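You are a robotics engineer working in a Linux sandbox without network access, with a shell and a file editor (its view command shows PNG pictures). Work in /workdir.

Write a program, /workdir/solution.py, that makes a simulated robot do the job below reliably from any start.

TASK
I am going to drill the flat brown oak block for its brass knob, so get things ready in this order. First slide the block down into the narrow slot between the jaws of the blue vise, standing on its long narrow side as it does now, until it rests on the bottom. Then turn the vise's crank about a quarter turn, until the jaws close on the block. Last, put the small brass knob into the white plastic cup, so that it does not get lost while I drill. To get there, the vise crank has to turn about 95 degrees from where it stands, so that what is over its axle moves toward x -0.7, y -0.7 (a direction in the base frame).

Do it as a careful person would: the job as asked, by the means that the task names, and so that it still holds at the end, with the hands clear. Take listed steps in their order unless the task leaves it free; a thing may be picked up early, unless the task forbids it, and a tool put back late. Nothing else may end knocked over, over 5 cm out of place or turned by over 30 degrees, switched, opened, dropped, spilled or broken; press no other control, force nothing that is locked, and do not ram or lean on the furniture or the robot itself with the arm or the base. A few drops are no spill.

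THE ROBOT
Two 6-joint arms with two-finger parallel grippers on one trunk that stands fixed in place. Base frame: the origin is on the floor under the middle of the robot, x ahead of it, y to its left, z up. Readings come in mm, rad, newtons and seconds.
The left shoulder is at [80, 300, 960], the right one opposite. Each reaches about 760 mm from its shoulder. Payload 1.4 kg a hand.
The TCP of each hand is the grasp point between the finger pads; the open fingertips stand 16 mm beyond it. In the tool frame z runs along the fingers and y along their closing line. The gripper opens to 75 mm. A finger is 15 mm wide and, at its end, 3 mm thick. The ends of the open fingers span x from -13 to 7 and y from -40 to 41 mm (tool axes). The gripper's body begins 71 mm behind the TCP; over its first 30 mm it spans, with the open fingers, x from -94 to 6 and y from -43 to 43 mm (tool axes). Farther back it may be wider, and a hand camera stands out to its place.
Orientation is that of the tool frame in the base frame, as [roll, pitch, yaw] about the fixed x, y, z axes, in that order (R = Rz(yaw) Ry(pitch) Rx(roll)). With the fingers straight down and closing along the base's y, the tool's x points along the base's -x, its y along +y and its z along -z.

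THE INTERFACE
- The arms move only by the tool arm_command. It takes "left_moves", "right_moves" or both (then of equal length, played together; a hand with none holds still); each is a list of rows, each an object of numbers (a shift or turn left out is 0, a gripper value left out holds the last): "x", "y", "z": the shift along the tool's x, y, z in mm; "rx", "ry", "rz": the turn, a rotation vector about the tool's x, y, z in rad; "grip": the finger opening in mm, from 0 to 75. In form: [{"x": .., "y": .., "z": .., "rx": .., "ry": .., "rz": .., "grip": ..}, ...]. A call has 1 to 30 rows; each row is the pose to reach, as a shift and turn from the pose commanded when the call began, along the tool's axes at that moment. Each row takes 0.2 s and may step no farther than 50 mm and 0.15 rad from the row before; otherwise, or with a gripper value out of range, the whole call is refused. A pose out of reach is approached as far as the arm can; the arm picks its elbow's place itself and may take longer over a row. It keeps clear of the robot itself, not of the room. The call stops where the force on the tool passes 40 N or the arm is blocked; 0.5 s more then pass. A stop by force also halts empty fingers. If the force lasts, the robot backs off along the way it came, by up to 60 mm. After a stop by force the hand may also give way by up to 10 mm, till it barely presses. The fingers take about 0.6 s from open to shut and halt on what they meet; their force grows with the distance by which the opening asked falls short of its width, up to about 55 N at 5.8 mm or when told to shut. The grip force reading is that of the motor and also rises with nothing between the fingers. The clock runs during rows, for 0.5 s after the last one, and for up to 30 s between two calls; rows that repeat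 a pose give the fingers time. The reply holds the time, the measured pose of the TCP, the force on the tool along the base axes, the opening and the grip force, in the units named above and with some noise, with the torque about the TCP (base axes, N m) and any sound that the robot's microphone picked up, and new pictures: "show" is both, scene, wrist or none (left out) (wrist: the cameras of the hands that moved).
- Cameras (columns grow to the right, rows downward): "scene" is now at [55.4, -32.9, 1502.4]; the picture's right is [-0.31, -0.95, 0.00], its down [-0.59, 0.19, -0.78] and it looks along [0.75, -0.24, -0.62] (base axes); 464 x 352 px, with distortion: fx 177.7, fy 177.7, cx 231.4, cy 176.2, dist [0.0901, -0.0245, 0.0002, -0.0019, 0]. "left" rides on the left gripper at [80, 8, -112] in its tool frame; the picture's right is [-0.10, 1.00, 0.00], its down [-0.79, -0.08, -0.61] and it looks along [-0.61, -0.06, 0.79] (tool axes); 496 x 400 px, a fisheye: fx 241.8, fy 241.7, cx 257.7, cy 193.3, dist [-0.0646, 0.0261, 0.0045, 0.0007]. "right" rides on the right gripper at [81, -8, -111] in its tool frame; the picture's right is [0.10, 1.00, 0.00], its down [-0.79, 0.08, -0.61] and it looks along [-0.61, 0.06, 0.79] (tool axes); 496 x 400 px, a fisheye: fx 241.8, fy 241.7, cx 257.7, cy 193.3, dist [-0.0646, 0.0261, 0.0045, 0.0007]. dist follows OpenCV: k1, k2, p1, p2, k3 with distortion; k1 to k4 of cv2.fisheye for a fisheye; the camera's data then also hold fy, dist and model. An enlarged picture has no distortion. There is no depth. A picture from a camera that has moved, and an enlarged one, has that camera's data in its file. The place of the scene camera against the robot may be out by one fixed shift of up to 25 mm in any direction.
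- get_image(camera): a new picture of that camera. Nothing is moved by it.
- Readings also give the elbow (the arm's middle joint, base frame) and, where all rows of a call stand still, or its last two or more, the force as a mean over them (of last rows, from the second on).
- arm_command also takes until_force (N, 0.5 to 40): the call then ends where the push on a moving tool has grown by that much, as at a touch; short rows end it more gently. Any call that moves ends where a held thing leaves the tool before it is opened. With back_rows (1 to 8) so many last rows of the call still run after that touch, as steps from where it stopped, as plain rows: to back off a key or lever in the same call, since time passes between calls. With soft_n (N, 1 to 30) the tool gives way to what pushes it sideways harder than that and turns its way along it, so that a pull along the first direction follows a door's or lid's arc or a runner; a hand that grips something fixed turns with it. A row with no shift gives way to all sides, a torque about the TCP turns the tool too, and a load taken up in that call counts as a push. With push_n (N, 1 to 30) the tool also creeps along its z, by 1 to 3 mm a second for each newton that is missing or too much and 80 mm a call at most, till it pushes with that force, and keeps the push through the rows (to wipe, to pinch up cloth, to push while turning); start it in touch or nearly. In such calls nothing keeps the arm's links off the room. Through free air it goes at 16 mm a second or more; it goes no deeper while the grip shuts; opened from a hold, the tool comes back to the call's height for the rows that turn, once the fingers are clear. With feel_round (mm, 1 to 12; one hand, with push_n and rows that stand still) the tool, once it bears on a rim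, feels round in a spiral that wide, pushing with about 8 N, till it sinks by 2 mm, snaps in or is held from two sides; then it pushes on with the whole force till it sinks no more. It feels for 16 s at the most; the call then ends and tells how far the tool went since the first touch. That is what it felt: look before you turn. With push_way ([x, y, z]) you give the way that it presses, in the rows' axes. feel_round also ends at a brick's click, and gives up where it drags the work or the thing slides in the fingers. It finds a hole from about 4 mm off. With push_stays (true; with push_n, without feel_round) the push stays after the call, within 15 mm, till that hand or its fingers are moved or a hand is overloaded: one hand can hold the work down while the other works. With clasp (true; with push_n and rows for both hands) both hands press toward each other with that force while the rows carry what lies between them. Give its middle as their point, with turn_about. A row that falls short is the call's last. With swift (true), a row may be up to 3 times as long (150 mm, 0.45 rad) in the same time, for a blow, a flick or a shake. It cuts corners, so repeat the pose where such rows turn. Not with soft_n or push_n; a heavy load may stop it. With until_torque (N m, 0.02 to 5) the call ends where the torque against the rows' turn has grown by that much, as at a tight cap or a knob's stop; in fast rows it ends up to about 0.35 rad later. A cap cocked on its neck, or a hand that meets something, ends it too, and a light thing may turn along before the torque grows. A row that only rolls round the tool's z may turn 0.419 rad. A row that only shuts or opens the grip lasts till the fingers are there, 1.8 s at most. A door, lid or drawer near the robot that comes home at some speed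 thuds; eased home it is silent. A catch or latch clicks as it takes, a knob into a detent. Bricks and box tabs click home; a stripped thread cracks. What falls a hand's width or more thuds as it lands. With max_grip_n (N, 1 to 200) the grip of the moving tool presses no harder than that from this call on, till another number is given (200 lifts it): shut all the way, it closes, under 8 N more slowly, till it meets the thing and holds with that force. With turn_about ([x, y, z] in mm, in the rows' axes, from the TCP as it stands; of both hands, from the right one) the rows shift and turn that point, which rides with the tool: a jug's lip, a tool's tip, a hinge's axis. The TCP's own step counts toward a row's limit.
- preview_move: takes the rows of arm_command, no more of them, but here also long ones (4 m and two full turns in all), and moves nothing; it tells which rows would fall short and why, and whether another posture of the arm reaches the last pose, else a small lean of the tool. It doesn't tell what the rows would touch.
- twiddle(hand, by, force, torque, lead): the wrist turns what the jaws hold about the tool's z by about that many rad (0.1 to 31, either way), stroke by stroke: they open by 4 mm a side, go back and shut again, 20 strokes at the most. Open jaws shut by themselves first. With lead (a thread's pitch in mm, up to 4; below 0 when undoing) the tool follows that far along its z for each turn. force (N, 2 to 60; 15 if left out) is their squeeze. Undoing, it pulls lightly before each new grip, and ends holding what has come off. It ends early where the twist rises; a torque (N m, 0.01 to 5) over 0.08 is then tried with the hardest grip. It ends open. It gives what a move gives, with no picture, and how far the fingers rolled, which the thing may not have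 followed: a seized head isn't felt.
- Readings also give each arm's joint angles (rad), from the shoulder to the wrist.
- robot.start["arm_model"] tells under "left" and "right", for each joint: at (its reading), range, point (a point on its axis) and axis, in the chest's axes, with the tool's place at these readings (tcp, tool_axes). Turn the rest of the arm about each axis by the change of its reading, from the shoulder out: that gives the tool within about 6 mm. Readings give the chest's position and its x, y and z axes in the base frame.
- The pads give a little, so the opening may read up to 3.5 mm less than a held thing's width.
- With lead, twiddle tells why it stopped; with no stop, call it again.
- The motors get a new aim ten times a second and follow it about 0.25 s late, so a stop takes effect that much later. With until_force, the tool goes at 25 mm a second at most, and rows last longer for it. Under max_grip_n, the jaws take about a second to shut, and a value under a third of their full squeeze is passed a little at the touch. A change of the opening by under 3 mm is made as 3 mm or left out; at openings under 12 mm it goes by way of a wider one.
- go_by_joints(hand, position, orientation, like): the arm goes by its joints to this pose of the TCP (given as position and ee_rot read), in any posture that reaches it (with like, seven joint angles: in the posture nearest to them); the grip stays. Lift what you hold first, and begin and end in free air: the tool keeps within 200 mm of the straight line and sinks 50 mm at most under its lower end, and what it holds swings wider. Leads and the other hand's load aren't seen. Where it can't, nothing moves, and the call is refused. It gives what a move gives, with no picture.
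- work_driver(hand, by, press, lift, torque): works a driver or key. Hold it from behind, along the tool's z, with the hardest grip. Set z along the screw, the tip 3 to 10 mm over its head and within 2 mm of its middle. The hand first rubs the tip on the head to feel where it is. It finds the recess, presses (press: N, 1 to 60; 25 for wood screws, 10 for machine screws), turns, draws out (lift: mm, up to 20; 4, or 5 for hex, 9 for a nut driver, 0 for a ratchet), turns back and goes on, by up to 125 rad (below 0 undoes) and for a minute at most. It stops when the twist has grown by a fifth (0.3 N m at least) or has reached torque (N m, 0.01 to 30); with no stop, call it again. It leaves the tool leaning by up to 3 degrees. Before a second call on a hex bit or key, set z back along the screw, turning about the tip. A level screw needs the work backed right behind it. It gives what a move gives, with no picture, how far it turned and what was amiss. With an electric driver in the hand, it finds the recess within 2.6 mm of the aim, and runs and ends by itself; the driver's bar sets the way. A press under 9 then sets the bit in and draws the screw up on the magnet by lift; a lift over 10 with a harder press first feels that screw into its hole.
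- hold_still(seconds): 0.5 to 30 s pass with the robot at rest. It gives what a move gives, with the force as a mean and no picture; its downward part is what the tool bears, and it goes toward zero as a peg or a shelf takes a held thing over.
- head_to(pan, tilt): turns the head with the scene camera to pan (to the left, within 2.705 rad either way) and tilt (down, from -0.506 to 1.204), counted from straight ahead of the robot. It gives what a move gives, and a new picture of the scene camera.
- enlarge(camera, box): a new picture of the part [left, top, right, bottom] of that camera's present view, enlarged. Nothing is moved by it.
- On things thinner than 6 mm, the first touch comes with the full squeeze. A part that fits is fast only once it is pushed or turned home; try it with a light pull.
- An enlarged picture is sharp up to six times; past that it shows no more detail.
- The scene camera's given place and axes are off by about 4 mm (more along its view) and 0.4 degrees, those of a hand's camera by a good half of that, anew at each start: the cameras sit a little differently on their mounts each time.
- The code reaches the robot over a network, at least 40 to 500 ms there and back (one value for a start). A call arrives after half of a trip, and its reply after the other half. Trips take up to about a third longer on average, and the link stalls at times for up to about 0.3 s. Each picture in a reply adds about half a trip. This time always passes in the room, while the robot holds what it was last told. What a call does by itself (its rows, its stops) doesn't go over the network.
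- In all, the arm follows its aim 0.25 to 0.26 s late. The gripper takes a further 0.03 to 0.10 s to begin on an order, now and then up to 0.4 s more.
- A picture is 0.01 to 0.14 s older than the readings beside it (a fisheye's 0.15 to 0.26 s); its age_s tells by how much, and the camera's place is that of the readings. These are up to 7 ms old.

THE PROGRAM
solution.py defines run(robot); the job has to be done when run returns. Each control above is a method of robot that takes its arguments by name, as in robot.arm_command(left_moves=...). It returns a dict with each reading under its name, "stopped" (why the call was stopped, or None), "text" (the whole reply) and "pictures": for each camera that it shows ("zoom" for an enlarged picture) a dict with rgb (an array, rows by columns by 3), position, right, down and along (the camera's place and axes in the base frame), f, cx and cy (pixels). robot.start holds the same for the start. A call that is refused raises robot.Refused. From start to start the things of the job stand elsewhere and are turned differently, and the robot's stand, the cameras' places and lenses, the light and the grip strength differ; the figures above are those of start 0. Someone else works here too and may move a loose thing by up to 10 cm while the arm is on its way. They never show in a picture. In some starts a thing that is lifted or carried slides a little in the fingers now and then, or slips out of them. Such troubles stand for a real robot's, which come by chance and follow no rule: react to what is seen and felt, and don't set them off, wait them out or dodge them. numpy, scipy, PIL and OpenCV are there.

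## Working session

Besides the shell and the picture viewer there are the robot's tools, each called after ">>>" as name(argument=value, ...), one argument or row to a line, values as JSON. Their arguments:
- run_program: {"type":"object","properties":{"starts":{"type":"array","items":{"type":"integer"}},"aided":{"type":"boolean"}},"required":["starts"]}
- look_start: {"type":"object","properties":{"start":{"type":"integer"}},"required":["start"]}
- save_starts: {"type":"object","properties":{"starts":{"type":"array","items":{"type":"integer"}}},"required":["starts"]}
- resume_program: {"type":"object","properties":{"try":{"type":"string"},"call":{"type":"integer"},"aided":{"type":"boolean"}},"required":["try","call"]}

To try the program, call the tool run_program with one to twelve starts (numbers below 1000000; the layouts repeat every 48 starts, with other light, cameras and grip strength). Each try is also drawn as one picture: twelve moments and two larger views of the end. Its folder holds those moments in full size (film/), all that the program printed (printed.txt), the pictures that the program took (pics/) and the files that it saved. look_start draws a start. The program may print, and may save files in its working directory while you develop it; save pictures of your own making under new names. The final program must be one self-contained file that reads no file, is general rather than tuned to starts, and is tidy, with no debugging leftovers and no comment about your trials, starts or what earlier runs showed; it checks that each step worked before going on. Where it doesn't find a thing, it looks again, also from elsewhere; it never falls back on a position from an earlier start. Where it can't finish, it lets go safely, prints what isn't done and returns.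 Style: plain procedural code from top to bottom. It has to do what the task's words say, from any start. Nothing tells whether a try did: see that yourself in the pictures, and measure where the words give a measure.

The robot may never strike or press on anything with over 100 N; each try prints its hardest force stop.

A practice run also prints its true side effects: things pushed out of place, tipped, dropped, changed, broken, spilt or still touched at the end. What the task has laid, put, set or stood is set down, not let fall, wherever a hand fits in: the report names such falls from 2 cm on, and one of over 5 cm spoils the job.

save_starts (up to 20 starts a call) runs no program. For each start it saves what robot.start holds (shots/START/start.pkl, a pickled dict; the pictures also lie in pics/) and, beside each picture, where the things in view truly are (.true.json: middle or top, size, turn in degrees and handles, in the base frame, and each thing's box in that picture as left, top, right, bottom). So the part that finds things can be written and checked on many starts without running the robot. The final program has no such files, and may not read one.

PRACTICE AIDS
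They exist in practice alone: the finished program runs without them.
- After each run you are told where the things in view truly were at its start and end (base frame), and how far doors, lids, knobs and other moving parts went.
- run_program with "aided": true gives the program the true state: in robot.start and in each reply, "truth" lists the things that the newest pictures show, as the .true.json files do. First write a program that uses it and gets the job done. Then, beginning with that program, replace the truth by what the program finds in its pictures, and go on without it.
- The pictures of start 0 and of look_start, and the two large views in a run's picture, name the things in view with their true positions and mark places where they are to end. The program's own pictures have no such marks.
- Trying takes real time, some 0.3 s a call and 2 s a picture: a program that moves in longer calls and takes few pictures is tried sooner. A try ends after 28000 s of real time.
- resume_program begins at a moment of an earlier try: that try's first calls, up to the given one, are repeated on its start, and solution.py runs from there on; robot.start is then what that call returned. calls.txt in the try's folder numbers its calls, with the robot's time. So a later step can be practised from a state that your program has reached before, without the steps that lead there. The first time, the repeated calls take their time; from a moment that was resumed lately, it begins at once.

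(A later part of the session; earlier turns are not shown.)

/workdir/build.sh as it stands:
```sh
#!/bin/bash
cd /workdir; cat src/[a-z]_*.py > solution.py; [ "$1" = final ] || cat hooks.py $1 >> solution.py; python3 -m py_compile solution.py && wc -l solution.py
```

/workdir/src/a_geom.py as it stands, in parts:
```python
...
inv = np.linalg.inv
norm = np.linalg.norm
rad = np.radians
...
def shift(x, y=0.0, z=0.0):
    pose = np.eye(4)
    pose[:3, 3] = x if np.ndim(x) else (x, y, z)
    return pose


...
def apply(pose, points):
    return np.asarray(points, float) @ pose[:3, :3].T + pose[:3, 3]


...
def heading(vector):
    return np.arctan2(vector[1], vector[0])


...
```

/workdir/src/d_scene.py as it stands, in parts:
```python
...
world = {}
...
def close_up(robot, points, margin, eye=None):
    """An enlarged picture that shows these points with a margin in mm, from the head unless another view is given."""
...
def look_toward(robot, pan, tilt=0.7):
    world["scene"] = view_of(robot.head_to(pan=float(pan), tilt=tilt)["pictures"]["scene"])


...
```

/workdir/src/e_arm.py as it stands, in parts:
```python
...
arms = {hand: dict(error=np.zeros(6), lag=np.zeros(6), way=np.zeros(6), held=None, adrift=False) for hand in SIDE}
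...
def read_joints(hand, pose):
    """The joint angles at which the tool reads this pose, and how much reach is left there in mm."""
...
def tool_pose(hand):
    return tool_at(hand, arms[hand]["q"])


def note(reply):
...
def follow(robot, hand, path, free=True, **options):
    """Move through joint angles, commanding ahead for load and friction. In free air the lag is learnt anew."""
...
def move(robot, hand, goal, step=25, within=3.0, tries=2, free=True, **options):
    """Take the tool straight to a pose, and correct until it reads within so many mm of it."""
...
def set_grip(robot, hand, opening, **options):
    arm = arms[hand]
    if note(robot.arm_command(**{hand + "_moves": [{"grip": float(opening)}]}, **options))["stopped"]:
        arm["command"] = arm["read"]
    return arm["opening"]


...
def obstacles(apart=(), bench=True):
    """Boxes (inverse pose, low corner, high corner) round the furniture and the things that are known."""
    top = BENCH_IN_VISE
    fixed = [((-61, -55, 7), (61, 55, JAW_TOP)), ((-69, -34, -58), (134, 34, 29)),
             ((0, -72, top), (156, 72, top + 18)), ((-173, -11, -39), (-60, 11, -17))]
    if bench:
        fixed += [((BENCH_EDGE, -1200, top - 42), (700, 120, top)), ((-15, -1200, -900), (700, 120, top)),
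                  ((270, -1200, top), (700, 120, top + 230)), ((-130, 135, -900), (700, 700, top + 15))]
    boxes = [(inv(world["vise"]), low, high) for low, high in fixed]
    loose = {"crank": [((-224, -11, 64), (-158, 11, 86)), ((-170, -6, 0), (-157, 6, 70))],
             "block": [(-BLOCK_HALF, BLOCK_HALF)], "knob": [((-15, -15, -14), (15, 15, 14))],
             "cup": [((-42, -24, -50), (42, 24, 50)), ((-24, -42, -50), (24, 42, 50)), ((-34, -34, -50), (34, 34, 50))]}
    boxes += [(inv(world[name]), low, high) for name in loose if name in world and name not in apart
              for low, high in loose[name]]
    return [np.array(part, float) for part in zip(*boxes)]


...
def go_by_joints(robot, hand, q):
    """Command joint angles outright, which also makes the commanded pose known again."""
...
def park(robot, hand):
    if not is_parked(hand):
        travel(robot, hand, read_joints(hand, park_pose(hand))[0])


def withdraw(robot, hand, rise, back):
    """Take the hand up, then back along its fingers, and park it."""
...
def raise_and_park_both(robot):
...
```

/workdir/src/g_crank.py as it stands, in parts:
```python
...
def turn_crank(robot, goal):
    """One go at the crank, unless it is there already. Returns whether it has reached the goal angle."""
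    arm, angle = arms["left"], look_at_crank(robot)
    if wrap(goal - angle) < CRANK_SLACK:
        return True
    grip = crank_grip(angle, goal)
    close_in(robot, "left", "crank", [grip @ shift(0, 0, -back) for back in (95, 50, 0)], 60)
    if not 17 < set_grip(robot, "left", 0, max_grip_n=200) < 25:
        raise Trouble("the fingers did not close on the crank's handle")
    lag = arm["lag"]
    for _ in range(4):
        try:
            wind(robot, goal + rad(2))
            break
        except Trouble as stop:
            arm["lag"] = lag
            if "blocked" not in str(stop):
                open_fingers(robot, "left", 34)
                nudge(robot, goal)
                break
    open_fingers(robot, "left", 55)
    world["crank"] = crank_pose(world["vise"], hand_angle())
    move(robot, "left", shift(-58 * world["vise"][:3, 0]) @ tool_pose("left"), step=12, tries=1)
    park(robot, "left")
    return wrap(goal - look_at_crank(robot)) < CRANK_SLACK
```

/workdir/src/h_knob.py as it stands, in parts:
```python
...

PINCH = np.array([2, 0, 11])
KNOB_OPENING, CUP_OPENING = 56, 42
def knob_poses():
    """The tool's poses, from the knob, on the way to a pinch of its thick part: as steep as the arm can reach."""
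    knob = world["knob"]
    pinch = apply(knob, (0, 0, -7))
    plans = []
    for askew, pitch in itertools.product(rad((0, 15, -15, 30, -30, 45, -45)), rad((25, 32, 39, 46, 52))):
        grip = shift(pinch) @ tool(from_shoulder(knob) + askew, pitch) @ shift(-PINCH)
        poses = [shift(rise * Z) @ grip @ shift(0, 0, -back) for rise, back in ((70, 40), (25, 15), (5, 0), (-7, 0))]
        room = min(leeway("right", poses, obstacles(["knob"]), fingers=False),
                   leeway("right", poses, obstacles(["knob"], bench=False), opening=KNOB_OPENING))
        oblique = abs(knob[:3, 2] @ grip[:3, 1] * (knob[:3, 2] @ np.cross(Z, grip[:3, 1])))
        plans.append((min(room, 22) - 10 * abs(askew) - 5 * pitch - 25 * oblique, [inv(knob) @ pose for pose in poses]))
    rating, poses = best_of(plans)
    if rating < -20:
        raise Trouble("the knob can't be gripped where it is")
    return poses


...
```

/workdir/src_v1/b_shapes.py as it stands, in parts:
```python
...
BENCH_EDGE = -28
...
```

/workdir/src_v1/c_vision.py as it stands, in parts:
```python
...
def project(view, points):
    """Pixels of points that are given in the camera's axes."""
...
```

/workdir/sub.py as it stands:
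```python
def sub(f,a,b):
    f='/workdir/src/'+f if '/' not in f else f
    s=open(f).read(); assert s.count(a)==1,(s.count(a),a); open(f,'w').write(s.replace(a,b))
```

```bash
cd /workdir && cat src/a_geom.py src/b_shapes.py src/d_scene.py; cat hooks.py
```

```text
"""Stand the oak block in the vise, turn the crank, put the brass knob into the cup.

Lengths are in mm and angles in rad. A pose is a 4 x 4 matrix.
"""
import itertools

import cv2
import numpy as np
from scipy.ndimage import gaussian_filter1d
from scipy.optimize import least_squares
from scipy.spatial import ConvexHull
from scipy.spatial.transform import Rotation

X, Y, Z = np.eye(3)
inv = np.linalg.inv
norm = np.linalg.norm
rad = np.radians


class Trouble(Exception):
    """A step did not go as planned."""


# ---------------------------------------------------------------- geometry

def shift(x, y=0.0, z=0.0):
    pose = np.eye(4)
    pose[:3, 3] = x if np.ndim(x) else (x, y, z)
    return pose


def turn(vector):
    pose = np.eye(4)
    pose[:3, :3] = cv2.Rodrigues(np.array(vector, float))[0]
    return pose


def turn_of(pose):
    return Rotation.from_matrix(pose[:3, :3]).as_rotvec()


def apply(pose, points):
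    return np.asarray(points, float) @ pose[:3, :3].T + pose[:3, 3]


def turned(pose, vector, point=(0, 0, 0)):
    """The pose turned about one of its own points, by a turn that is given in the outer axes."""
    pivot = apply(pose, point)
    return shift(pivot) @ turn(vector) @ shift(-pivot) @ pose


def heading(vector):
    return np.arctan2(vector[1], vector[0])


def wrap(angle, period=2 * np.pi):
    return (angle + period / 2) % period - period / 2


def between(start, end, share):
    pose = turn(share * turn_of(end @ inv(start))) @ start
    pose[:3, 3] = start[:3, 3] + share * (end[:3, 3] - start[:3, 3])
    return pose


def tool(yaw, pitch):
    """Fingers that close level and lean from straight down by pitch toward the heading yaw."""
    return turn(yaw * Z) @ turn((np.pi - pitch) * Y)


# ---------------------------------------------------------------- shapes

BLUE, OAK, BRASS, WHITE, BLACK, PLAIN, COVER = range(7)


def solid(look, corners):
    """A convex piece of a shape. PLAIN has no colour of its own; COVER only hides what is behind it."""
    planes = ConvexHull(corners).equations
    return look, np.array(corners, float), planes[np.unique(planes.round(4), axis=0, return_index=True)[1]]


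def box(look, low, high, radius=0.0, rounded=True):
    bulge = np.array([d for d in itertools.product((0, 1, 2), repeat=3) if max(d) == 2], float) if rounded else np.eye(3)
    bulge *= radius / norm(bulge, axis=1)[:, None]
    middle, half = np.add(high, low) / 2, np.subtract(high, low) / 2 - radius
    signs = itertools.product((-1, 1), repeat=3)
    return solid(look, np.unique(np.vstack([middle + sign * (half + bulge) for sign in signs]), axis=0))


def rod(look, rings, pose=np.eye(4)):
    """A round piece about the z axis of pose, from pairs of height and radius."""
    angles = np.linspace(0, 2 * np.pi, 28, endpoint=False)
    return solid(look, apply(pose, [(r * np.cos(a), r * np.sin(a), z) for z, r in rings for a in angles]))


def covering(shape):
    return [(COVER, corners, planes) for _, corners, planes in shape]


def hand_shape(opening):
    shape = [box(COVER, (-96, -75, -170), (12, 75, -55))]
    for side in (-1, 1):
        inner = opening / 2 - 2
        shape.append(solid(COVER, [(x, side * (inner + y), z) for z, top, thick in ((19, -16, 8), (-57, -97, 30))
                                   for x in (top, 10) for y in (0, thick)]))
    return shape


# The vise's frame: origin in the middle of the slot's floor, x along the spindle away from the crank, z up.
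AXLE = shift(0, 0, -28)
CRANK_RADIUS = 75
BENCH_IN_VISE = -78
BENCH_EDGE = -28
JAW_TOP = 62
VISE = [box(BLUE, (-60.5, -54.7, 7), (-27, 54.7, 61.5), 8), box(BLUE, (27, -54.7, 7), (60.5, 54.7, 61.5), 8),
        box(BLUE, (-68.4, -29.7, -57.6), (-26.5, 29.7, 12), 10), box(BLUE, (27, -34.2, -75), (132.5, 34.2, 21), 9),
        box(BLUE, (2, -71, -78), (155, 71, -67), 4, rounded=False),
        box(PLAIN, (-27, -54.7, 34), (-21, 54.7, 61.3)), box(PLAIN, (21, -54.7, 34), (27, 54.7, 61.3)),
        box(PLAIN, (60, -29, 22), (133, 29, 28)), box(PLAIN, (-40, -19, -45), (30, 19, 0)),
        rod(PLAIN, [(-172, 10.8), (-68, 10.8)], AXLE @ turn(np.pi / 2 * Y))]
CRANK = [rod(BLACK, [(-223, 10.6), (-160, 10.6)], shift(0, 0, CRANK_RADIUS) @ turn(np.pi / 2 * Y)),
         rod(PLAIN, [(0, 6), (68, 6)], shift(-163.5))]
BLOCK_HALF = np.array([50, 15, 37.5])
BLOCK = [box(OAK, -BLOCK_HALF, BLOCK_HALF, 1.8, rounded=False)]
KNOB = [rod(BRASS, [(-13.5, 14.3), (-10, 15.7), (-4.2, 15.7), (1.5, 6.5)]), rod(BRASS, [(1.5, 6.5), (7.5, 6.5)]),
        rod(BRASS, [(7.5, 6.5), (12.5, 9.8), (13.5, 9.8)])]
CUP = [rod(WHITE, [(-50, 36), (50, 42.2)])]


# ---------------------------------------------------------------- finding things

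BENCH_GUESS = 880
WORK_AREA = ((-60, -640), (340, -50))
# The ways a thing can rest: its turn, the height of its middle, and how many headings 30 degrees apart differ.
STANCES = {"block": [(np.eye(4), 37.5, 6), (turn(np.pi / 2 * X), 15, 6), (turn(np.pi / 2 * Y), 50, 6)],
           "knob": [(np.eye(4), 13.5, 1), (turn(np.pi * X), 13.5, 1), (turn(rad(109) * Y), 13.5, 12)],
           "cup": [(np.eye(4), 50, 1)]}
SHAPES = {"vise": VISE, "crank": CRANK, "block": BLOCK, "knob": KNOB, "cup": CUP}
world = {}


def crank_pose(vise, angle):
    return vise @ AXLE @ turn(angle * X)


def on_plane(view, pixels, height):
    """Where the rays through pixels meet a level plane."""
    flat = (np.asarray(pixels, float) - (view["cx"], view["cy"])) / view["f"]
    rays = np.concatenate([flat, np.ones(flat.shape[:-1] + (1,))], axis=-1)
    for _ in range(0 if view.get("dist") is None else 6):
        rays[..., :2] += 0.8 * (pixels - project(view, rays)) / view["f"]
    rays = rays @ view["pose"][:3, :3].T
    eye = view["pose"][:3, 3]
    return eye + rays * ((height - eye[2]) / np.minimum(rays[..., 2:], -1e-3))


def spots(view, look, size, height, allowed, count):
    """The places on a level plane where a patch of this look and about this size stands out most."""
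    rows, columns = view["shade"].shape[:2]
    places = on_plane(view, np.dstack(np.meshgrid(np.arange(columns), np.arange(rows))), height)
    blur = 0.25 * size * view["f"] / (1.3 * (view["pose"][2, 3] - height))
    image = view["maps"][look]
    contrast = cv2.GaussianBlur(image, (0, 0), blur) - cv2.GaussianBlur(image, (0, 0), 2.5 * blur)
    peaks = (contrast == cv2.dilate(contrast, np.ones((2 * int(blur) + 3,) * 2))) & (contrast > 0.05) & allowed(places)
    return places[peaks][np.argsort(-contrast[peaks])[:count]]


def close_up(robot, points, margin, eye=None):
    """An enlarged picture that shows these points with a margin in mm, from the head unless another view is given."""
    eye = eye or world["scene"]
    local = apply(inv(eye["pose"]), np.atleast_2d(points))
    pixels = project(eye, local)
    size = np.array(eye["shade"].shape[1::-1])
    half = np.ptp(pixels, axis=0) / 2 + margin * eye["f"] / norm(local, axis=1).mean()
    half = size * np.clip((half / size).max(), 0.085, 0.5)
    middle = np.clip((pixels.min(axis=0) + pixels.max(axis=0)) / 2, half, size - half)
    corners = [int(value) for value in np.r_[middle - half, middle + half]]
    view = view_of(robot.enlarge(camera=eye.get("hand", "scene"), box=corners)["pictures"]["zoom"])
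    view["pose"] = eye.get("correction", np.eye(4)) @ view["pose"]
    return view


def look_toward(robot, pan, tilt=0.7):
    world["scene"] = view_of(robot.head_to(pan=float(pan), tilt=tilt)["pictures"]["scene"])


def has_heading(name, pose):
    return name not in ("knob", "cup") or abs(pose[2, 2]) < 0.9


def fit_level(view, name, pose, spread, **stages):
    """Fit a thing that may shift and turn about the vertical. Returns its support and its pose."""
    others = [key for key in SHAPES if key in world and key != name]
    shapes = [SHAPES[name]] + [covering(SHAPES[key]) for key in others]
    fixed = [world[key] for key in others]

    def placed(x):
        return shift(x[:3]) @ turned(pose, x[3] * Z * has_heading(name, pose))

    x, support = fit([view], shapes, lambda x: ([view["pose"]], [placed(x)] + fixed), spread, **stages)
    return support[0, 0], placed(x)


def best_of(fits):
    return max(fits, key=lambda found: found[0], default=(0, None))


def vise_in(view, spot):
    guesses = [shift(spot) @ turn((heading(spot) + yaw) * Z) @ shift(-20, 0, 5) for yaw in rad(np.arange(-100, 101, 20))]
    support, pose = best_of(fit_level(view, "vise", guess, (20, 20, 10, 0.15), blurs=(8,), reaches=(6, 4))
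                            for guess in guesses)
    return fit_level(view, "vise", pose, (10, 10, 12, 0.05), blurs=(4,))


def crank_in(view, guess):
    """The support for the crank near this angle from straight up, and its angle."""
    def layout(x):
        return [view["pose"]], [crank_pose(world["vise"] @ shift(x[1:]), guess + x[0]), world["vise"]]

    x, support = fit([view], [CRANK, covering(VISE)], layout, (0.25, 3, 0.7, 0.7), blurs=(5,), reaches=(4, 3, 2))
    return support[0, 0], guess + x[0]


def find_vise(robot):
    for pan in (0, 0.7, -0.7):
        look_toward(robot, pan)
        for spot in spots(world["scene"], BLUE, 150, BENCH_GUESS + 75, lambda p: norm(p[..., :2], axis=-1) < 1100, 3):
            support, pose = vise_in(close_up(robot, spot, 190), spot)
            if support < 0.55:
                continue
            look_toward(robot, heading(apply(pose, (0, -150, 0)) - (50, 0, 0)))
            view = close_up(robot, apply(pose, [(-225, 0, 50), (-225, -80, -30), (150, 0, 0)]), 70)
            support, pose = fit_level(view, "vise", pose, (10, 10, 12, 0.05))
            if support >= 0.55:
                world["vise"] = pose
                return
    raise Trouble("the vise is not to be seen")


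def bench_height():
    return world["vise"][2, 3] + BENCH_IN_VISE


def in_work_area(places):
    local = apply(inv(world["vise"]), places)[..., :2]
    return np.all((local > WORK_AREA[0]) & (local < WORK_AREA[1]), axis=-1)


def thing_in(view, name, spot):
    """Fit a loose thing that stands on the bench about where the ray to spot passes."""
    pixel = project(view, apply(inv(view["pose"]), spot))
    guesses = [shift(on_plane(view, pixel, bench_height() + height)) @ turn(rad(30 * step) * Z) @ lie
               for lie, height, headings in STANCES[name] for step in range(headings)]
    reach = 8 if name == "knob" else 18
    fits = [fit_level(view, name, guess, (reach, reach, 1.5, 0.25), blurs=(8,), reaches=(6, 4)) for guess in guesses]
    fits.sort(key=lambda found: -found[0])
    return best_of(fit_level(view, name, pose, (4, 4, 2, 0.1), blurs=(), reaches=(4, 3, 2)) for _, pose in fits[:6])


def search_bench(robot, name, eye=None, parts=1):
    """Look for a loose thing all over the bench, in so many close-ups, and note its pose. Returns whether it was found."""
    world.pop(name, None)
    look, size, height = {"block": (OAK, 70, 35), "knob": (BRASS, 28, 13), "cup": (WHITE, 90, 50)}[name]
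    (near, right), (far, left) = WORK_AREA
    cuts = np.linspace(left, right, parts + 1)
    found = []
    for strip in zip(cuts, cuts[1:]):
        corners = apply(world["vise"], [(x, y, BENCH_IN_VISE + 40) for x in (near, far) for y in strip])
        for spot in spots(close_up(robot, corners, 10, eye), look, size, bench_height() + height, in_work_area, 5):
            if best_of(found)[0] < 0.8:
                found.append(thing_in(close_up(robot, spot, 100, eye), name, spot))
    support, pose = best_of(found)
    if support > 0.65:
        world[name] = pose
    return name in world

# ---- DEV HOOKS
import time as _time, traceback as _tb
np.set_printoptions(suppress=True,precision=1,linewidth=200)
TR={}; NOW=[0]; NC=[0]; LAST={}
class Spy:
    def __init__(s,r): s.r=r; s.start=r.start; s.Refused=r.Refused; s.take(r.start)
    def take(s,x):
        t=x.get('truth')
        if t:
            for y in (t.get('things',t) if isinstance(t,dict) else t): TR[y['name']]=dict(y,t=x.get('t',NOW[0]))
        NOW[0]=x.get('t',NOW[0])
        if 'out of reach' in x.get('text',''): P('OOR',[l for l in x['text'].split('\n') if 'out of reach' in l][0][:5]+x['text'].split('as far as the arm can:')[1].split('\n')[0][-110:])
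        if x.get('stopped'): P('STOP',x['stopped'][:110])
        return x
    def __getattr__(s,k):
        def f(**a): NC[0]+=1; return s.take(getattr(s.r,k)(**a))
        return f
LOG=[]
def P(*a):
    LOG.append('%5.1f c%d '%(NOW[0],NC[0])+' '.join(str(x) for x in a)); open('log.txt','a').write(LOG[-1]+'\n')
def tv():
    t=TR['vise jaws']; v=np.array(t['top'],float)
    for c in [(731.3,-66.4),(731.3,4.3),(695.9,-31.1),(766.6,39.6)]:
        if norm(v[:2]-c)<2: v[:2]=c
    return shift(v)@turn(rad(t['yaw']+90)*Z)
KEY={'block':'oak block','knob':'cabinet knob','cup':'oil measuring cup'}
def belief(name):
    h=arms['right']['held']; p=held_pose() if h and h[0]==name else world.get(name)
    if p is None: return '-'
    q=inv(world['vise'])@p
    if name=='crank': return 'angle %.1f'%np.degrees(turn_of(q)[0])+(' true %s jaw %s'%(TR['vise crank']['now'],TR.get('vise jaw',{}).get('now')) if 'vise crank' in TR else '')
    s='%s'%q[:3,3]+(' yaw %.1f tilt %.1f'%(np.degrees(wrap(heading(q[:3,0])-np.pi/2,np.pi)),np.degrees(np.arccos(min(1,abs(q[2,2]))))) if name=='block' else '')
    t=TR.get(KEY[name])
    if t and 'vise jaws' in TR:
        s+=' | true %s'%apply(inv(tv()),t['centre'])+(' yaw %.0f tilt %.0f'%(np.degrees(wrap(rad(t['yaw'])-heading(tv()[:3,1]),np.pi)),t.get('tilt',0)) if name=='block' else '')+(' old' if NOW[0]-t['t']>1.5 else '')
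    return s
def draw(v,shapes,poses,cam):
    im=np.asarray(v['rgb'])[:,:,::-1].copy(); m=outline(v,shapes,inv(cam)@np.array(poses),5)
    if len(m['body']):
        o,g=edge_offsets(v,m,2.5)
        for u,k in zip(m['pixel'],g&(abs(o)<2)): cv2.circle(im,(int(round(u[0]*4)),int(round(u[1]*4))),4,(0,255,0) if k else (0,0,255),-1,cv2.LINE_AA,2)
    return im
_fit=fit
def fit(views,shapes,layout,*a,**k):
    x,s=_fit(views,shapes,layout,*a,**k); LAST.update(views=views,shapes=shapes,lay=layout(x),x=x,s=s); return x,s
def snap(tag):
    for i,(v,c) in enumerate(zip(LAST['views'],LAST['lay'][0])): cv2.imwrite('o%03d_%s%d.png'%(NC[0],tag,i),draw(v,LAST['shapes'],LAST['lay'][1],c))
def hook(name,after=None,before=None):
    if name not in globals(): return
    g=globals()[name]
    def f(*a,**k):
        if before: before(*a,**k)
        try: r=g(*a,**k)
        except Trouble as e:
            if not getattr(e,'told',0): P('TROUBLE in',name,str(e)[:80]); e.told=1
            raise
        if after: after(r,*a,**k)
        return r
    globals()[name]=f
def _sight(r,robot,hand,name,*a,**k):
    e=arms[hand]['error']; P('sight' if r else 'NOSIGHT',name,'sup',' '.join('%.2f'%x for x in LAST['s'][:,:2].ravel()),'d',LAST['x'][:3],'err',e[:3],np.degrees(e[3:]),belief(name),'KNOB '+belief('knob') if name=='cup' else ''); snap(name)
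def _move(r,robot,hand,goal,**k):
    m=tool_pose(hand); P('  move',apply(inv(world['vise']),goal[:3,3]).round(),'miss',inv(world['vise'])[:3,:3]@(m-goal)[:3,3],'%.1f'%np.degrees(norm(turn_of(inv(m)@goal))),'lag',(1000*arms[hand]['lag']).round(),'F',arms[hand]['force'].round())
hook('sight',_sight); hook('move',_move)
_send=send
def send(robot,hand,commands,**k):
    q0=arms[hand]['q']; lag=arms[hand]['lag']; _send(robot,hand,commands,**k)
    open('fol.txt','a').write(' '.join('%.4f'%x for x in np.r_[NC[0],SIDE[hand],len(commands),bool(arms[hand]['held']),q0,commands[-1],arms[hand]['q'],arms[hand]['way'],lag])+'\n')
hook('search_bench',lambda r,robot,name,*a,**k:P('find',name,r,belief(name)))
hook('block_is_in_slot',lambda r,robot:P('inslot',r,'%.2f'%LAST['s'][0,0],belief('block')))
hook('push_block_round',None,lambda robot:P('PUSH'))
hook('set_grip',lambda r,robot,hand,o,**k:P('grip',o,'->',r))
hook('travel',lambda r,robot,hand,q:P('travel',hand,(1000*(q-arms[hand]['q'])).round()))
hook('turning_place',lambda r,e,g:P('plan askew %.0f pitch %.0f back %.0f to'%(np.degrees(heading(g[:3,2])),np.degrees(np.arccos(-g[2,2])),-g[0,3]),(inv(world['vise'])@r)[:3,3]))
hook('look_at_crank',lambda r,robot:P('crank',belief('crank')))
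hook('wind',lambda r,robot,goal:P('wound read %.1f'%np.degrees(hand_angle()),belief('crank')))
hook('take_knob')
GT=[0]
def _g(r,robot,name,*a): GT[0]=NOW[0]
hook('grasp',_g)
def _fg(hand):
    if arms[hand]['opening']<33 and not(arms[hand]['opening']>31):
        n=arms[hand]['held'][0]; P('SLIP',n,'%.1f s after grip'%(NOW[0]-GT[0]),belief(n)); print(LOG[-1][:130])
hook('forget_held',None,_fg)
hook('let_go',lambda r,*a,**k:P('released'))
for _n in ('take_block','slide_into_slot','block_into_vise','survey','turn_crank','knob_into_cup','turn_block','lower_into_cup','clear_hands'): hook(_n)
_run=run
def run(robot):
    robot=Spy(robot)
    try: _run(robot)
    except Exception: P(_tb.format_exc()[-900:]); print('CRASH',LOG[-1][-150:].replace('\n',' '))
    P('end'); print('t %.0f calls %d'%(NOW[0],NC[0]),'; '.join(l.replace('stopped in ','').replace('the force on the tool passed its limit at','')[:75] for l in LOG if 'STOP' in l)[:300])
```

View /workdir/runs/044_start57/seq.png

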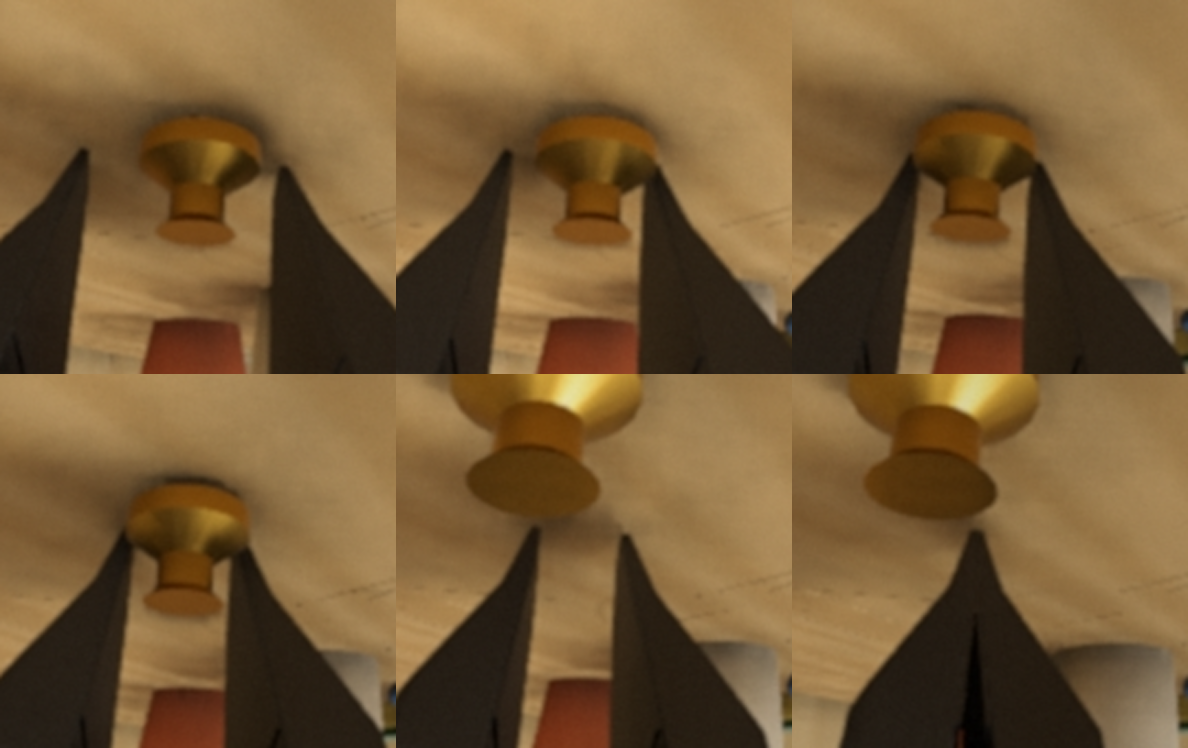

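```bash
cd /workdir && cat lg.sh; for d in runs/043_start* runs/042_start*; do echo $d; grep -n "grip 0 ->" $d/log.txt | tail -1 >/dev/null; python3 - "$d" <<'E'
import sys,re
L=open(sys.argv[1]+'/log.txt').read().split('\n')
for i,l in enumerate(L):
    if 'grip 0 ->' in l and 'sight knob' in L[i-1]:
        print('   ',L[i-2][12:75],'|',L[i-1].split(' d ')[1].split('err')[0],l[12:])
E
done
```

```text
#!/bin/bash
# lg.sh run_start fromcall tocall [grep]
awk -v a=$2 -v b=$3 '{c=substr($2,2)+0} $2 ~ /^c[0-9]/ && c>=a && c<=b' runs/$1/log.txt | sed 's/  */ /g; s/\[ /[/g; s/\. / /g; s/\.\]/]/g; s/ lag \[[^]]*\]//; s/ err \[[^]]*\] \[[^]]*\]//' | grep -E "${4:-.}" | cut -c1-170
runs/043_start52
     move [ 112. -459.  -70.] miss [-2.5 -1.   6.8] 0.3 lag [ 1. -3 | [-1.2 -0.1  1.7]  rip 0 -> 30.0
runs/043_start55
     move [  11. -286.  -69.] miss [0.2 0.6 7.7] 0.2 lag [-1.  2. - | [-0.1  0.1  0.2]  rip 0 -> 30.7
runs/043_start57
     move [  96. -337.  -68.] miss [ 1.   0.6 10.1] 0.5 lag [ 1.  3 | [ 0.3  0.1 -0.3]  rip 0 -> 0.0
     move [  90. -349.  -68.] miss [ 1.2 -0.3  9.1] 0.3 lag [ 1.  7 | [ 0.3 -0.1  0.9]  rip 0 -> 26.8
runs/043_start58
     move [  30. -403.  -68.] miss [0.5 1.2 9.1] 0.8 lag [ 0.  2.   | [-1.8 -0.7 -0.6]  rip 0 -> 27.7
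runs/043_start60
     move [  65. -365.  -68.] miss [-0.5 -0.2  8.6] 0.3 lag [ 1. -1 | [-0.3  0.5  0. ]  rip 0 -> 30.6
runs/043_start61
     move [  68. -294.  -68.] miss [0.7 1.2 6.7] 0.6 lag [ 1. -3.   | [-0.4 -0.9  0.4]  rip 0 -> 28.7
runs/043_start62
     move [  15. -412.  -68.] miss [-0.4 -1.6  7.1] 0.3 lag [-2.  3 | [-0.1  0.8 -0.5]  rip 0 -> 29.9
runs/043_start64
     move [  19. -407.  -66.] miss [-0.1 -1.  10.4] 0.6 lag [ 0.  4 | [-0.  -0.1  0.8]  rip 0 -> 29.8
runs/042_start48
     move [  93. -295.  -69.] miss [ 1.4 -0.7  8.3] 0.3 lag [  5. - | [ 0.1  1.2 -0.4]  rip 0 -> 29.4
runs/042_start51
     move [  23. -327.  -69.] miss [1.7 2.8 6.6] 1.0 lag [ 3.  1. - | [ 0.5 -1.   0.1]  rip 0 -> 30.0
runs/042_start53
     move [ 130. -340.  -68.] miss [-0.1 -1.4  8.5] 0.4 lag [1. 1.  | [0.2 0.9 0.5]  rip 0 -> 28.2
runs/042_start54
     move [   9. -411.  -66.] miss [1.  0.2 7.4] 1.0 lag [-1. -5.   | [-1.6 -0.1  0.1]  rip 0 -> 29.8
runs/042_start56
     move [  45. -248.  -69.] miss [ 1.2 -1.5  5.4] 0.3 lag [-1. -4 | [-1.2  0.3  1.5]  rip 0 -> 30.0
     move [  51. -242.  -69.] miss [0.1 0.7 5.8] 0.6 lag [-0. -6.   | [-0.6 -0.7  0.4]  rip 0 -> 30.0
runs/042_start59
     move [  11. -440.  -68.] miss [0.8 0.1 7.9] 0.5 lag [ -8.   2. | [ 0.4 -0.6 -0.2]  rip 0 -> 30.0
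runs/042_start63
runs/042_start80
     move [  24. -272.  -67.] miss [ 0.1 -0.7  6.4] 0.5 lag [ 0. -2 | [-0.8 -0.6  0.9]  rip 0 -> 30.1
```

```bash
cd /workdir && cat src/c_vision.py | head -60; cat > e26.py <<'E'
def _run(robot):
    note(robot.start)
    for arm in arms.values(): arm["command"] = arm["read"]
    raise_and_park_both(robot)
    look_toward(robot,-0.6,0.7)
    eye=world['scene']['pose'][:3,3]
    # hand rolled so that its y points at the head
    best=None
    for p in [(400,-250,1230),(380,-250,1250),(420,-200,1200),(350,-250,1280)]:
        p=np.array(p,float); y=(eye-p)/norm(eye-p)
        for s in (1,-1):
            for a in rad(np.arange(0,360,15)):
                u=np.cross(y,Z); u/=norm(u); v=np.cross(y,u)
                z=np.cos(a)*u+np.sin(a)*v
                M=np.eye(4); M[:3,1]=s*y; M[:3,2]=z; M[:3,0]=np.cross(s*y,z); M[:3,3]=p
                q,sp=read_joints('right',M)
                if best is None or sp>best[0]: best=(sp,q,M)
    print(best[0],best[2])
    go_by_joints(robot,'right',best[1])
    set_grip(robot,'right',0)
    r=arms['right']['read']
    look_toward(robot,heading(r[:3,3]-(50,0,0)),0.7)
    v=close_up(robot,apply(r,(-15,0,-10)),45)
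    im=cv2.resize(np.asarray(v['rgb'])[:,:,::-1],None,fx=2,fy=2,interpolation=cv2.INTER_CUBIC)
    cv2.imwrite('raw.png',im)
    pts=[(7,0,16),(-13,0,16),(7,0,-4),(-13,0,-4),(7,0,-24),(-13,0,-24)]
    for u in project(v,apply(inv(v['pose'])@r,pts)): cv2.circle(im,(int(2*u[0]),int(2*u[1])),2,(0,0,255),-1)
    cv2.imwrite('side.png',im)
E
./build.sh e26.py
```

```text
# ---------------------------------------------------------------- vision

def view_of(picture):
    """A picture with its camera's pose and, for each look, a map of how much a pixel has that look."""
    rgb = np.asarray(picture["rgb"], np.float32)
    log = np.log(cv2.GaussianBlur(rgb, (0, 0), 0.7) + 4)
    warm = log[..., 0] - log[..., 2]
    red = log[..., 0] - log[..., 1] - 0.33 * warm
    light = log.mean(axis=2)
    maps = np.array([
        -np.clip(warm, -0.9, 0.2) / 0.5,
        np.clip(warm - 4 * np.maximum(red - 0.1, 0) - 4 * np.maximum(-red - 0.08, 0), 0.35, 1.8) / 0.3,
        np.clip(warm - 3 * red, 0.7, 2.2) / 0.6,
        -np.minimum(np.abs(warm - 0.1), 0.8) / 0.3 + 0.7 * np.minimum(light, 4.7),
        -light / 0.7], np.float32)
    pose = shift(picture["position"])
    axes = np.transpose([picture["right"], picture["down"], picture["along"]])
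    pose[:3, :3] = Rotation.from_matrix(axes).as_matrix()
    return dict(picture, pose=pose, maps=maps, shade=np.sqrt(cv2.GaussianBlur(rgb, (0, 0), 0.6)))


def project(view, points):
    """Pixels of points that are given in the camera's axes."""
    x, y, z = points[..., 0], points[..., 1], points[..., 2]
    k = view.get("dist")
    if view.get("model") == "fisheye":
        across = np.maximum(np.hypot(x, y), 1e-9)
        angle = np.arctan2(across, z)
        scale = angle * np.polyval([k[3], k[2], k[1], k[0], 1], angle ** 2) / across
        u, v = x * scale, y * scale
    else:
        u, v = x / np.maximum(z, 1), y / np.maximum(z, 1)
        if k is not None:
            square = np.minimum(u * u + v * v, 3.5)
            scale = np.polyval([k[4], k[1], k[0], 1], square)
            u, v = (u * scale + 2 * k[2] * u * v + k[3] * (square + 2 * u * u),
                    v * scale + 2 * k[3] * u * v + k[2] * (square + 2 * v * v))
    return np.stack([view["cx"] + view["f"] * u, view["cy"] + view.get("fy", view["f"]) * v], axis=-1)


def in_picture(view, pixels, margin=3):
    rows, columns = view["shade"].shape[:2]
    inside = np.all((pixels >= margin) & (pixels < (columns - margin, rows - margin)), axis=-1)
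    if view.get("model") == "fisheye":
        inside &= norm(pixels - (view["cx"], view["cy"]), axis=-1) < 0.5 * columns
    return inside


def sample(image, pixels):
    return cv2.remap(image, pixels.astype(np.float32), None, cv2.INTER_LINEAR, borderMode=cv2.BORDER_REPLICATE)


def first_hit(solids, rays, own):
    """For rays from the camera: how far the first solid other than their own is, and which one it is."""
    depth, which = np.full(len(rays), np.inf), np.full(len(rays), -1)
    for index, (_, _, corners, planes) in enumerate(solids):
        middle = corners.mean(axis=0)
        along = rays @ middle / norm(rays, axis=1)
        near = np.flatnonzero((middle @ middle - along ** 2 < norm(corners - middle, axis=1).max() ** 2) & (own != index))
1537 solution.py
```

>>> run_program(
  starts=[0],
  aided=true,
)

```text
start 0: the program ran to its end; ended at 6 s after 5 calls; force stops 0; side effects: none; picture: runs/045_start0/film.png
truly, at the start (base frame, mm): oak block middle [625.0, -195.0, 917.0], turned -123.0 degrees; vise jaws top [731.0, -66.0, 958.0], turned -135.0 degrees; vise crank middle [625.0, 40.0, 960.0], turned to 0.0 degrees (shut 0.0, open 360.0); cabinet knob middle [595.0, -343.0, 893.0], turned 73.0 degrees; oil measuring cup middle [728.0, -378.0, 930.0], turned 27.0 degrees; drive sprocket middle [508.0, -454.0, 886.0], turned 45.0 degrees; drive sprocket middle [409.0, -553.0, 886.0], turned 45.0 degrees; rag cabinet top drawer middle [631.0, -419.0, 713.0], slid to -0.0 (shut 0.0, open 392.0); valve cover middle [557.0, -645.0, 902.0], turned 45.0 degrees; vise jaw middle [700.0, -35.0, 968.0], slid to 0.0 (shut 0.0, open 42.0)
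truly, at the end (base frame, mm): oak block middle [625.0, -195.0, 917.0], turned -123.0 degrees; vise jaws top [731.0, -66.0, 958.0], turned -135.0 degrees; vise crank middle [625.0, 40.0, 960.0], turned to 0.0 degrees (shut 0.0, open 360.0); cabinet knob middle [595.0, -343.0, 893.0], turned 73.0 degrees; oil measuring cup middle [728.0, -378.0, 930.0], turned 27.0 degrees; drive sprocket middle [409.0, -553.0, 886.0], turned 45.0 degrees; drive sprocket middle [508.0, -454.0, 886.0], turned 45.0 degrees; valve cover middle [557.0, -645.0, 902.0], turned 45.0 degrees; washer heat dial middle [-1.0, -819.0, 800.0], turned to -0.0 degrees (shut 0.0, open 80.0)
truly, parts that move: vise crank turns from 0 (shut) to 360 (open) degrees: 0 at the start, 0 to 0 on the way, 0 at the end; rag cabinet top drawer slides from 0 (shut) to 392 (open) mm: -0 at the start, -0 to -0 on the way, -0 at the end; vise jaw slides from 0 (shut) to 42 (open) mm: 0 at the start, 0 to 0 on the way, 0 at the end; washer heat dial turns from 0 (shut) to 80 (open) degrees: -0 at the start, -0 to -0 on the way, -0 at the end
60.3830251076801 [[  -0.1   -0.7    0.7  350. ]
 [   0.7    0.4    0.6 -250. ]
 [  -0.7    0.5    0.4 1280. ]
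 [   0.     0.     0.     1. ]]
t 6 calls 5
```

```bash
cd /workdir && python3 - <<'E'
s=open('e26.py').read()
s=s.replace("[(400,-250,1230),(380,-250,1250),(420,-200,1200),(350,-250,1280)]","[(480,-250,1150),(450,-300,1180)]")
s=s.replace("if best is None or sp>best[0]: best=(sp,q,M)","sp=min(sp,30)-10*abs(q[4]-np.pi/2)-5*abs(q[5])\n                if best is None or sp>best[0]: best=(sp,q,M)")
s=s.replace("go_by_joints(robot,'right',best[1])","q0=arms['right']['q']; print(best[1]); follow(robot,'right',np.linspace(q0,best[1],25)[1:])")
open('e26.py','w').write(s)
E
./build.sh e26.py
```

```text
1538 solution.py
```

>>> run_program(
  starts=[0],
  aided=true,
)

```text
start 0: the program ran to its end; ended at 14 s after 8 calls; force stops 0; side effects: none; picture: runs/046_start0/film.png
truly, at the start (base frame, mm): oak block middle [625.0, -195.0, 917.0], turned -123.0 degrees; vise jaws top [731.0, -66.0, 958.0], turned -135.0 degrees; vise crank middle [625.0, 40.0, 960.0], turned to 0.0 degrees (shut 0.0, open 360.0); cabinet knob middle [595.0, -343.0, 893.0], turned 73.0 degrees; oil measuring cup middle [728.0, -378.0, 930.0], turned 27.0 degrees; drive sprocket middle [508.0, -454.0, 886.0], turned 45.0 degrees; drive sprocket middle [409.0, -553.0, 886.0], turned 45.0 degrees; rag cabinet top drawer middle [631.0, -419.0, 713.0], slid to -0.0 (shut 0.0, open 392.0); valve cover middle [557.0, -645.0, 902.0], turned 45.0 degrees; vise jaw middle [700.0, -35.0, 968.0], slid to 0.0 (shut 0.0, open 42.0)
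truly, at the end (base frame, mm): oak block middle [625.0, -195.0, 917.0], turned -123.0 degrees; vise jaws top [731.0, -66.0, 958.0], turned -135.0 degrees; vise crank middle [625.0, 40.0, 960.0], turned to 0.0 degrees (shut 0.0, open 360.0); cabinet knob middle [595.0, -343.0, 893.0], turned 73.0 degrees; oil measuring cup middle [728.0, -378.0, 930.0], turned 27.0 degrees; drive sprocket middle [508.0, -454.0, 886.0], turned 45.0 degrees; vise jaw middle [700.0, -35.0, 968.0], slid to 0.0 (shut 0.0, open 42.0); drive sprocket middle [409.0, -553.0, 886.0], turned 45.0 degrees
truly, parts that move: vise crank turns from 0 (shut) to 360 (open) degrees: 0 at the start, 0 to 0 on the way, 0 at the end; rag cabinet top drawer slides from 0 (shut) to 392 (open) mm: -0 at the start, -0 to -0 on the way, -0 at the end; vise jaw slides from 0 (shut) to 42 (open) mm: 0 at the start, 0 to 0 on the way, 0 at the end
1.7406170989433205 [[  -0.4   -0.7    0.5  480. ]
 [   0.5    0.3    0.8 -250. ]
 [  -0.8    0.6    0.2 1150. ]
 [   0.     0.     0.     1. ]]
[-0.3  0.2  2.  -1.4  0.3  1.3]
t 14 calls 8
```

View /workdir/runs/046_start0/side.png

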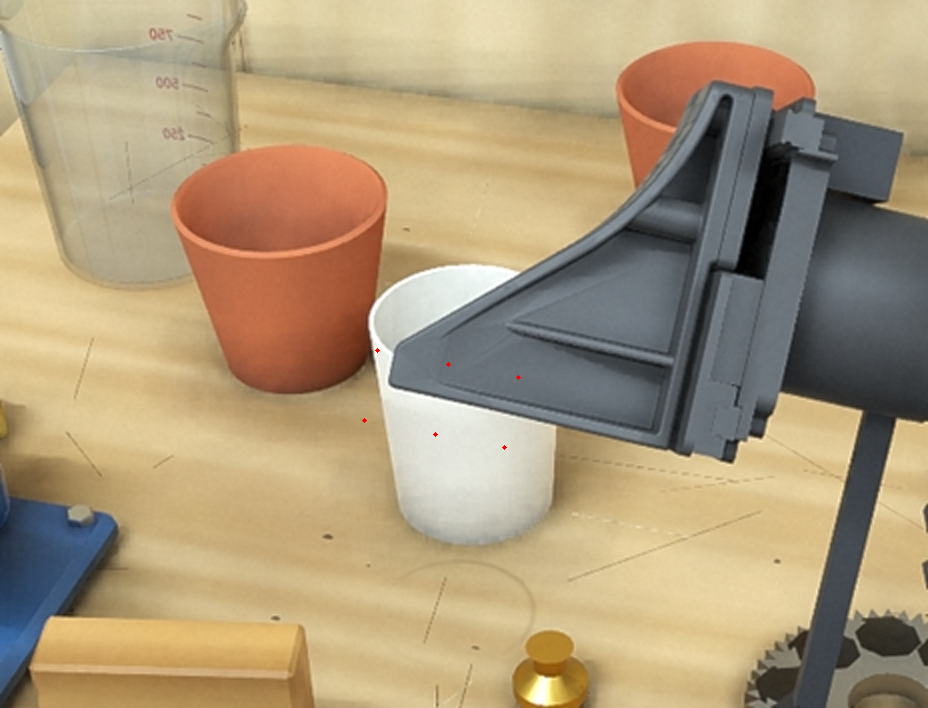

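```bash
cd /workdir && python3 - <<'E'
from sub import sub
sub('e_arm.py','''        fixed += [((BENCH_EDGE, -1200, top - 42), (700, 120, top)), ((-15, -1200, -900), (700, 120, top)),
                  ((270, -1200, top), (700, 120, top + 230)), ((-130, 135, -900), (700, 700, top + 15))]''','''        fixed += [((BENCH_EDGE, -1200, top - 42), (700, 120, top)), ((-15, -1200, -900), (700, 120, top)),
                  ((-130, 135, -900), (700, 700, top + 15))]''')
sub('h_knob.py','PINCH = np.array([2, 0, 11])','PINCH = np.array([-1.5, 0, 10.5])')
sub('h_knob.py','pinch = apply(knob, (0, 0, -7))','pinch = apply(knob, (0, 0, -7)) + 3 * Z')
sub('g_crank.py','''    move(robot, "left", shift(-58 * world["vise"][:3, 0]) @ tool_pose("left"), step=12, tries=1)
    park(robot, "left")
''','''    withdraw(robot, "left", 0, 62)
''')
E
cat sumrun.sh; ./sumrun.sh 043; ./lg.sh 043_start61 95 140 'cup|move|grip|rel' | tail -16
```

```text
#!/bin/bash
for d in /workdir/runs/$1_*; do echo "== ${d##*_} $(cat $d/res.txt 2>/dev/null)"; grep -E "OOR|STOP|TROUBLE|NOSIGHT|SLIP" $d/log.txt | grep -v " c1 " | sed 's/stopped in //; s/the force on the tool passed its limit at//' | cut -c1-120 | head -${2:-6}; done
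== start52 
== start55 
== start57 
114.6 c97 TROUBLE in move a pose is out of the arm's reach
140.2 c118 TROUBLE in grasp the fingers did not close on the knob
== start58 
== start60 
127.4 c120 TROUBLE in lower_into_cup the cup is out of reach
134.0 c124 TROUBLE in lower_into_cup the cup is out of reach
134.0 c126 TROUBLE in lower_into_cup the cup is out of reach
134.0 c128 TROUBLE in lower_into_cup the cup is out of reach
134.0 c130 TROUBLE in lower_into_cup the cup is out of reach
134.0 c132 TROUBLE in lower_into_cup the cup is out of reach
== start61 
140.2 c120 NOSIGHT crank sup 0.59 0.83 d [-5.3 -3.5  3.1] err [ -2.6 -19.6  16.9] [ 1.4 -0.9  1.4] angle 91.2 true 88.4 
== start62 
== start64 
108.6 c97 move [-245 7 52] miss [0.5 1.8 0.4] 0.3 F [-2 -1 -0]
111.3 c100 move [-196 1 47] miss [-0.3 -0.1 -0.1] 0.2 F [-2 1 2]
113.4 c102 grip 0 -> 20.2
146.8 c123 grip 55 -> 55.2
148.5 c124 move [-257 -64 -47] miss [1.7 -1.8 -3.5] 0.4 F [-0 -2 1]
154.6 c128 find cup True [143.5 -190 -27.6] | true [144.2 -189.4 -28 ]
157.6 c131 grip 56 -> 55.4
164.2 c134 move [62 -300 -21] miss [-0.8 -0.9 -1.7] 0.3 F [0 0 2]
166.7 c137 move [67 -296 -55] miss [0.1 -0.2 1.4] 0.2 F [-1 0 1]
168.8 c140 move [68 -295 -56] miss [0.2 0.7 -1.2] 0.3 F [-3 -1 -2]
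```

```bash
cd /workdir && python3 - <<'E'
from sub import sub
sub('h_knob.py','pinch = apply(knob, (0, 0, -7)) + 3 * Z','pinch = apply(knob, (0, 0, -4))')
E
./build.sh
```

```text
1508 solution.py
```

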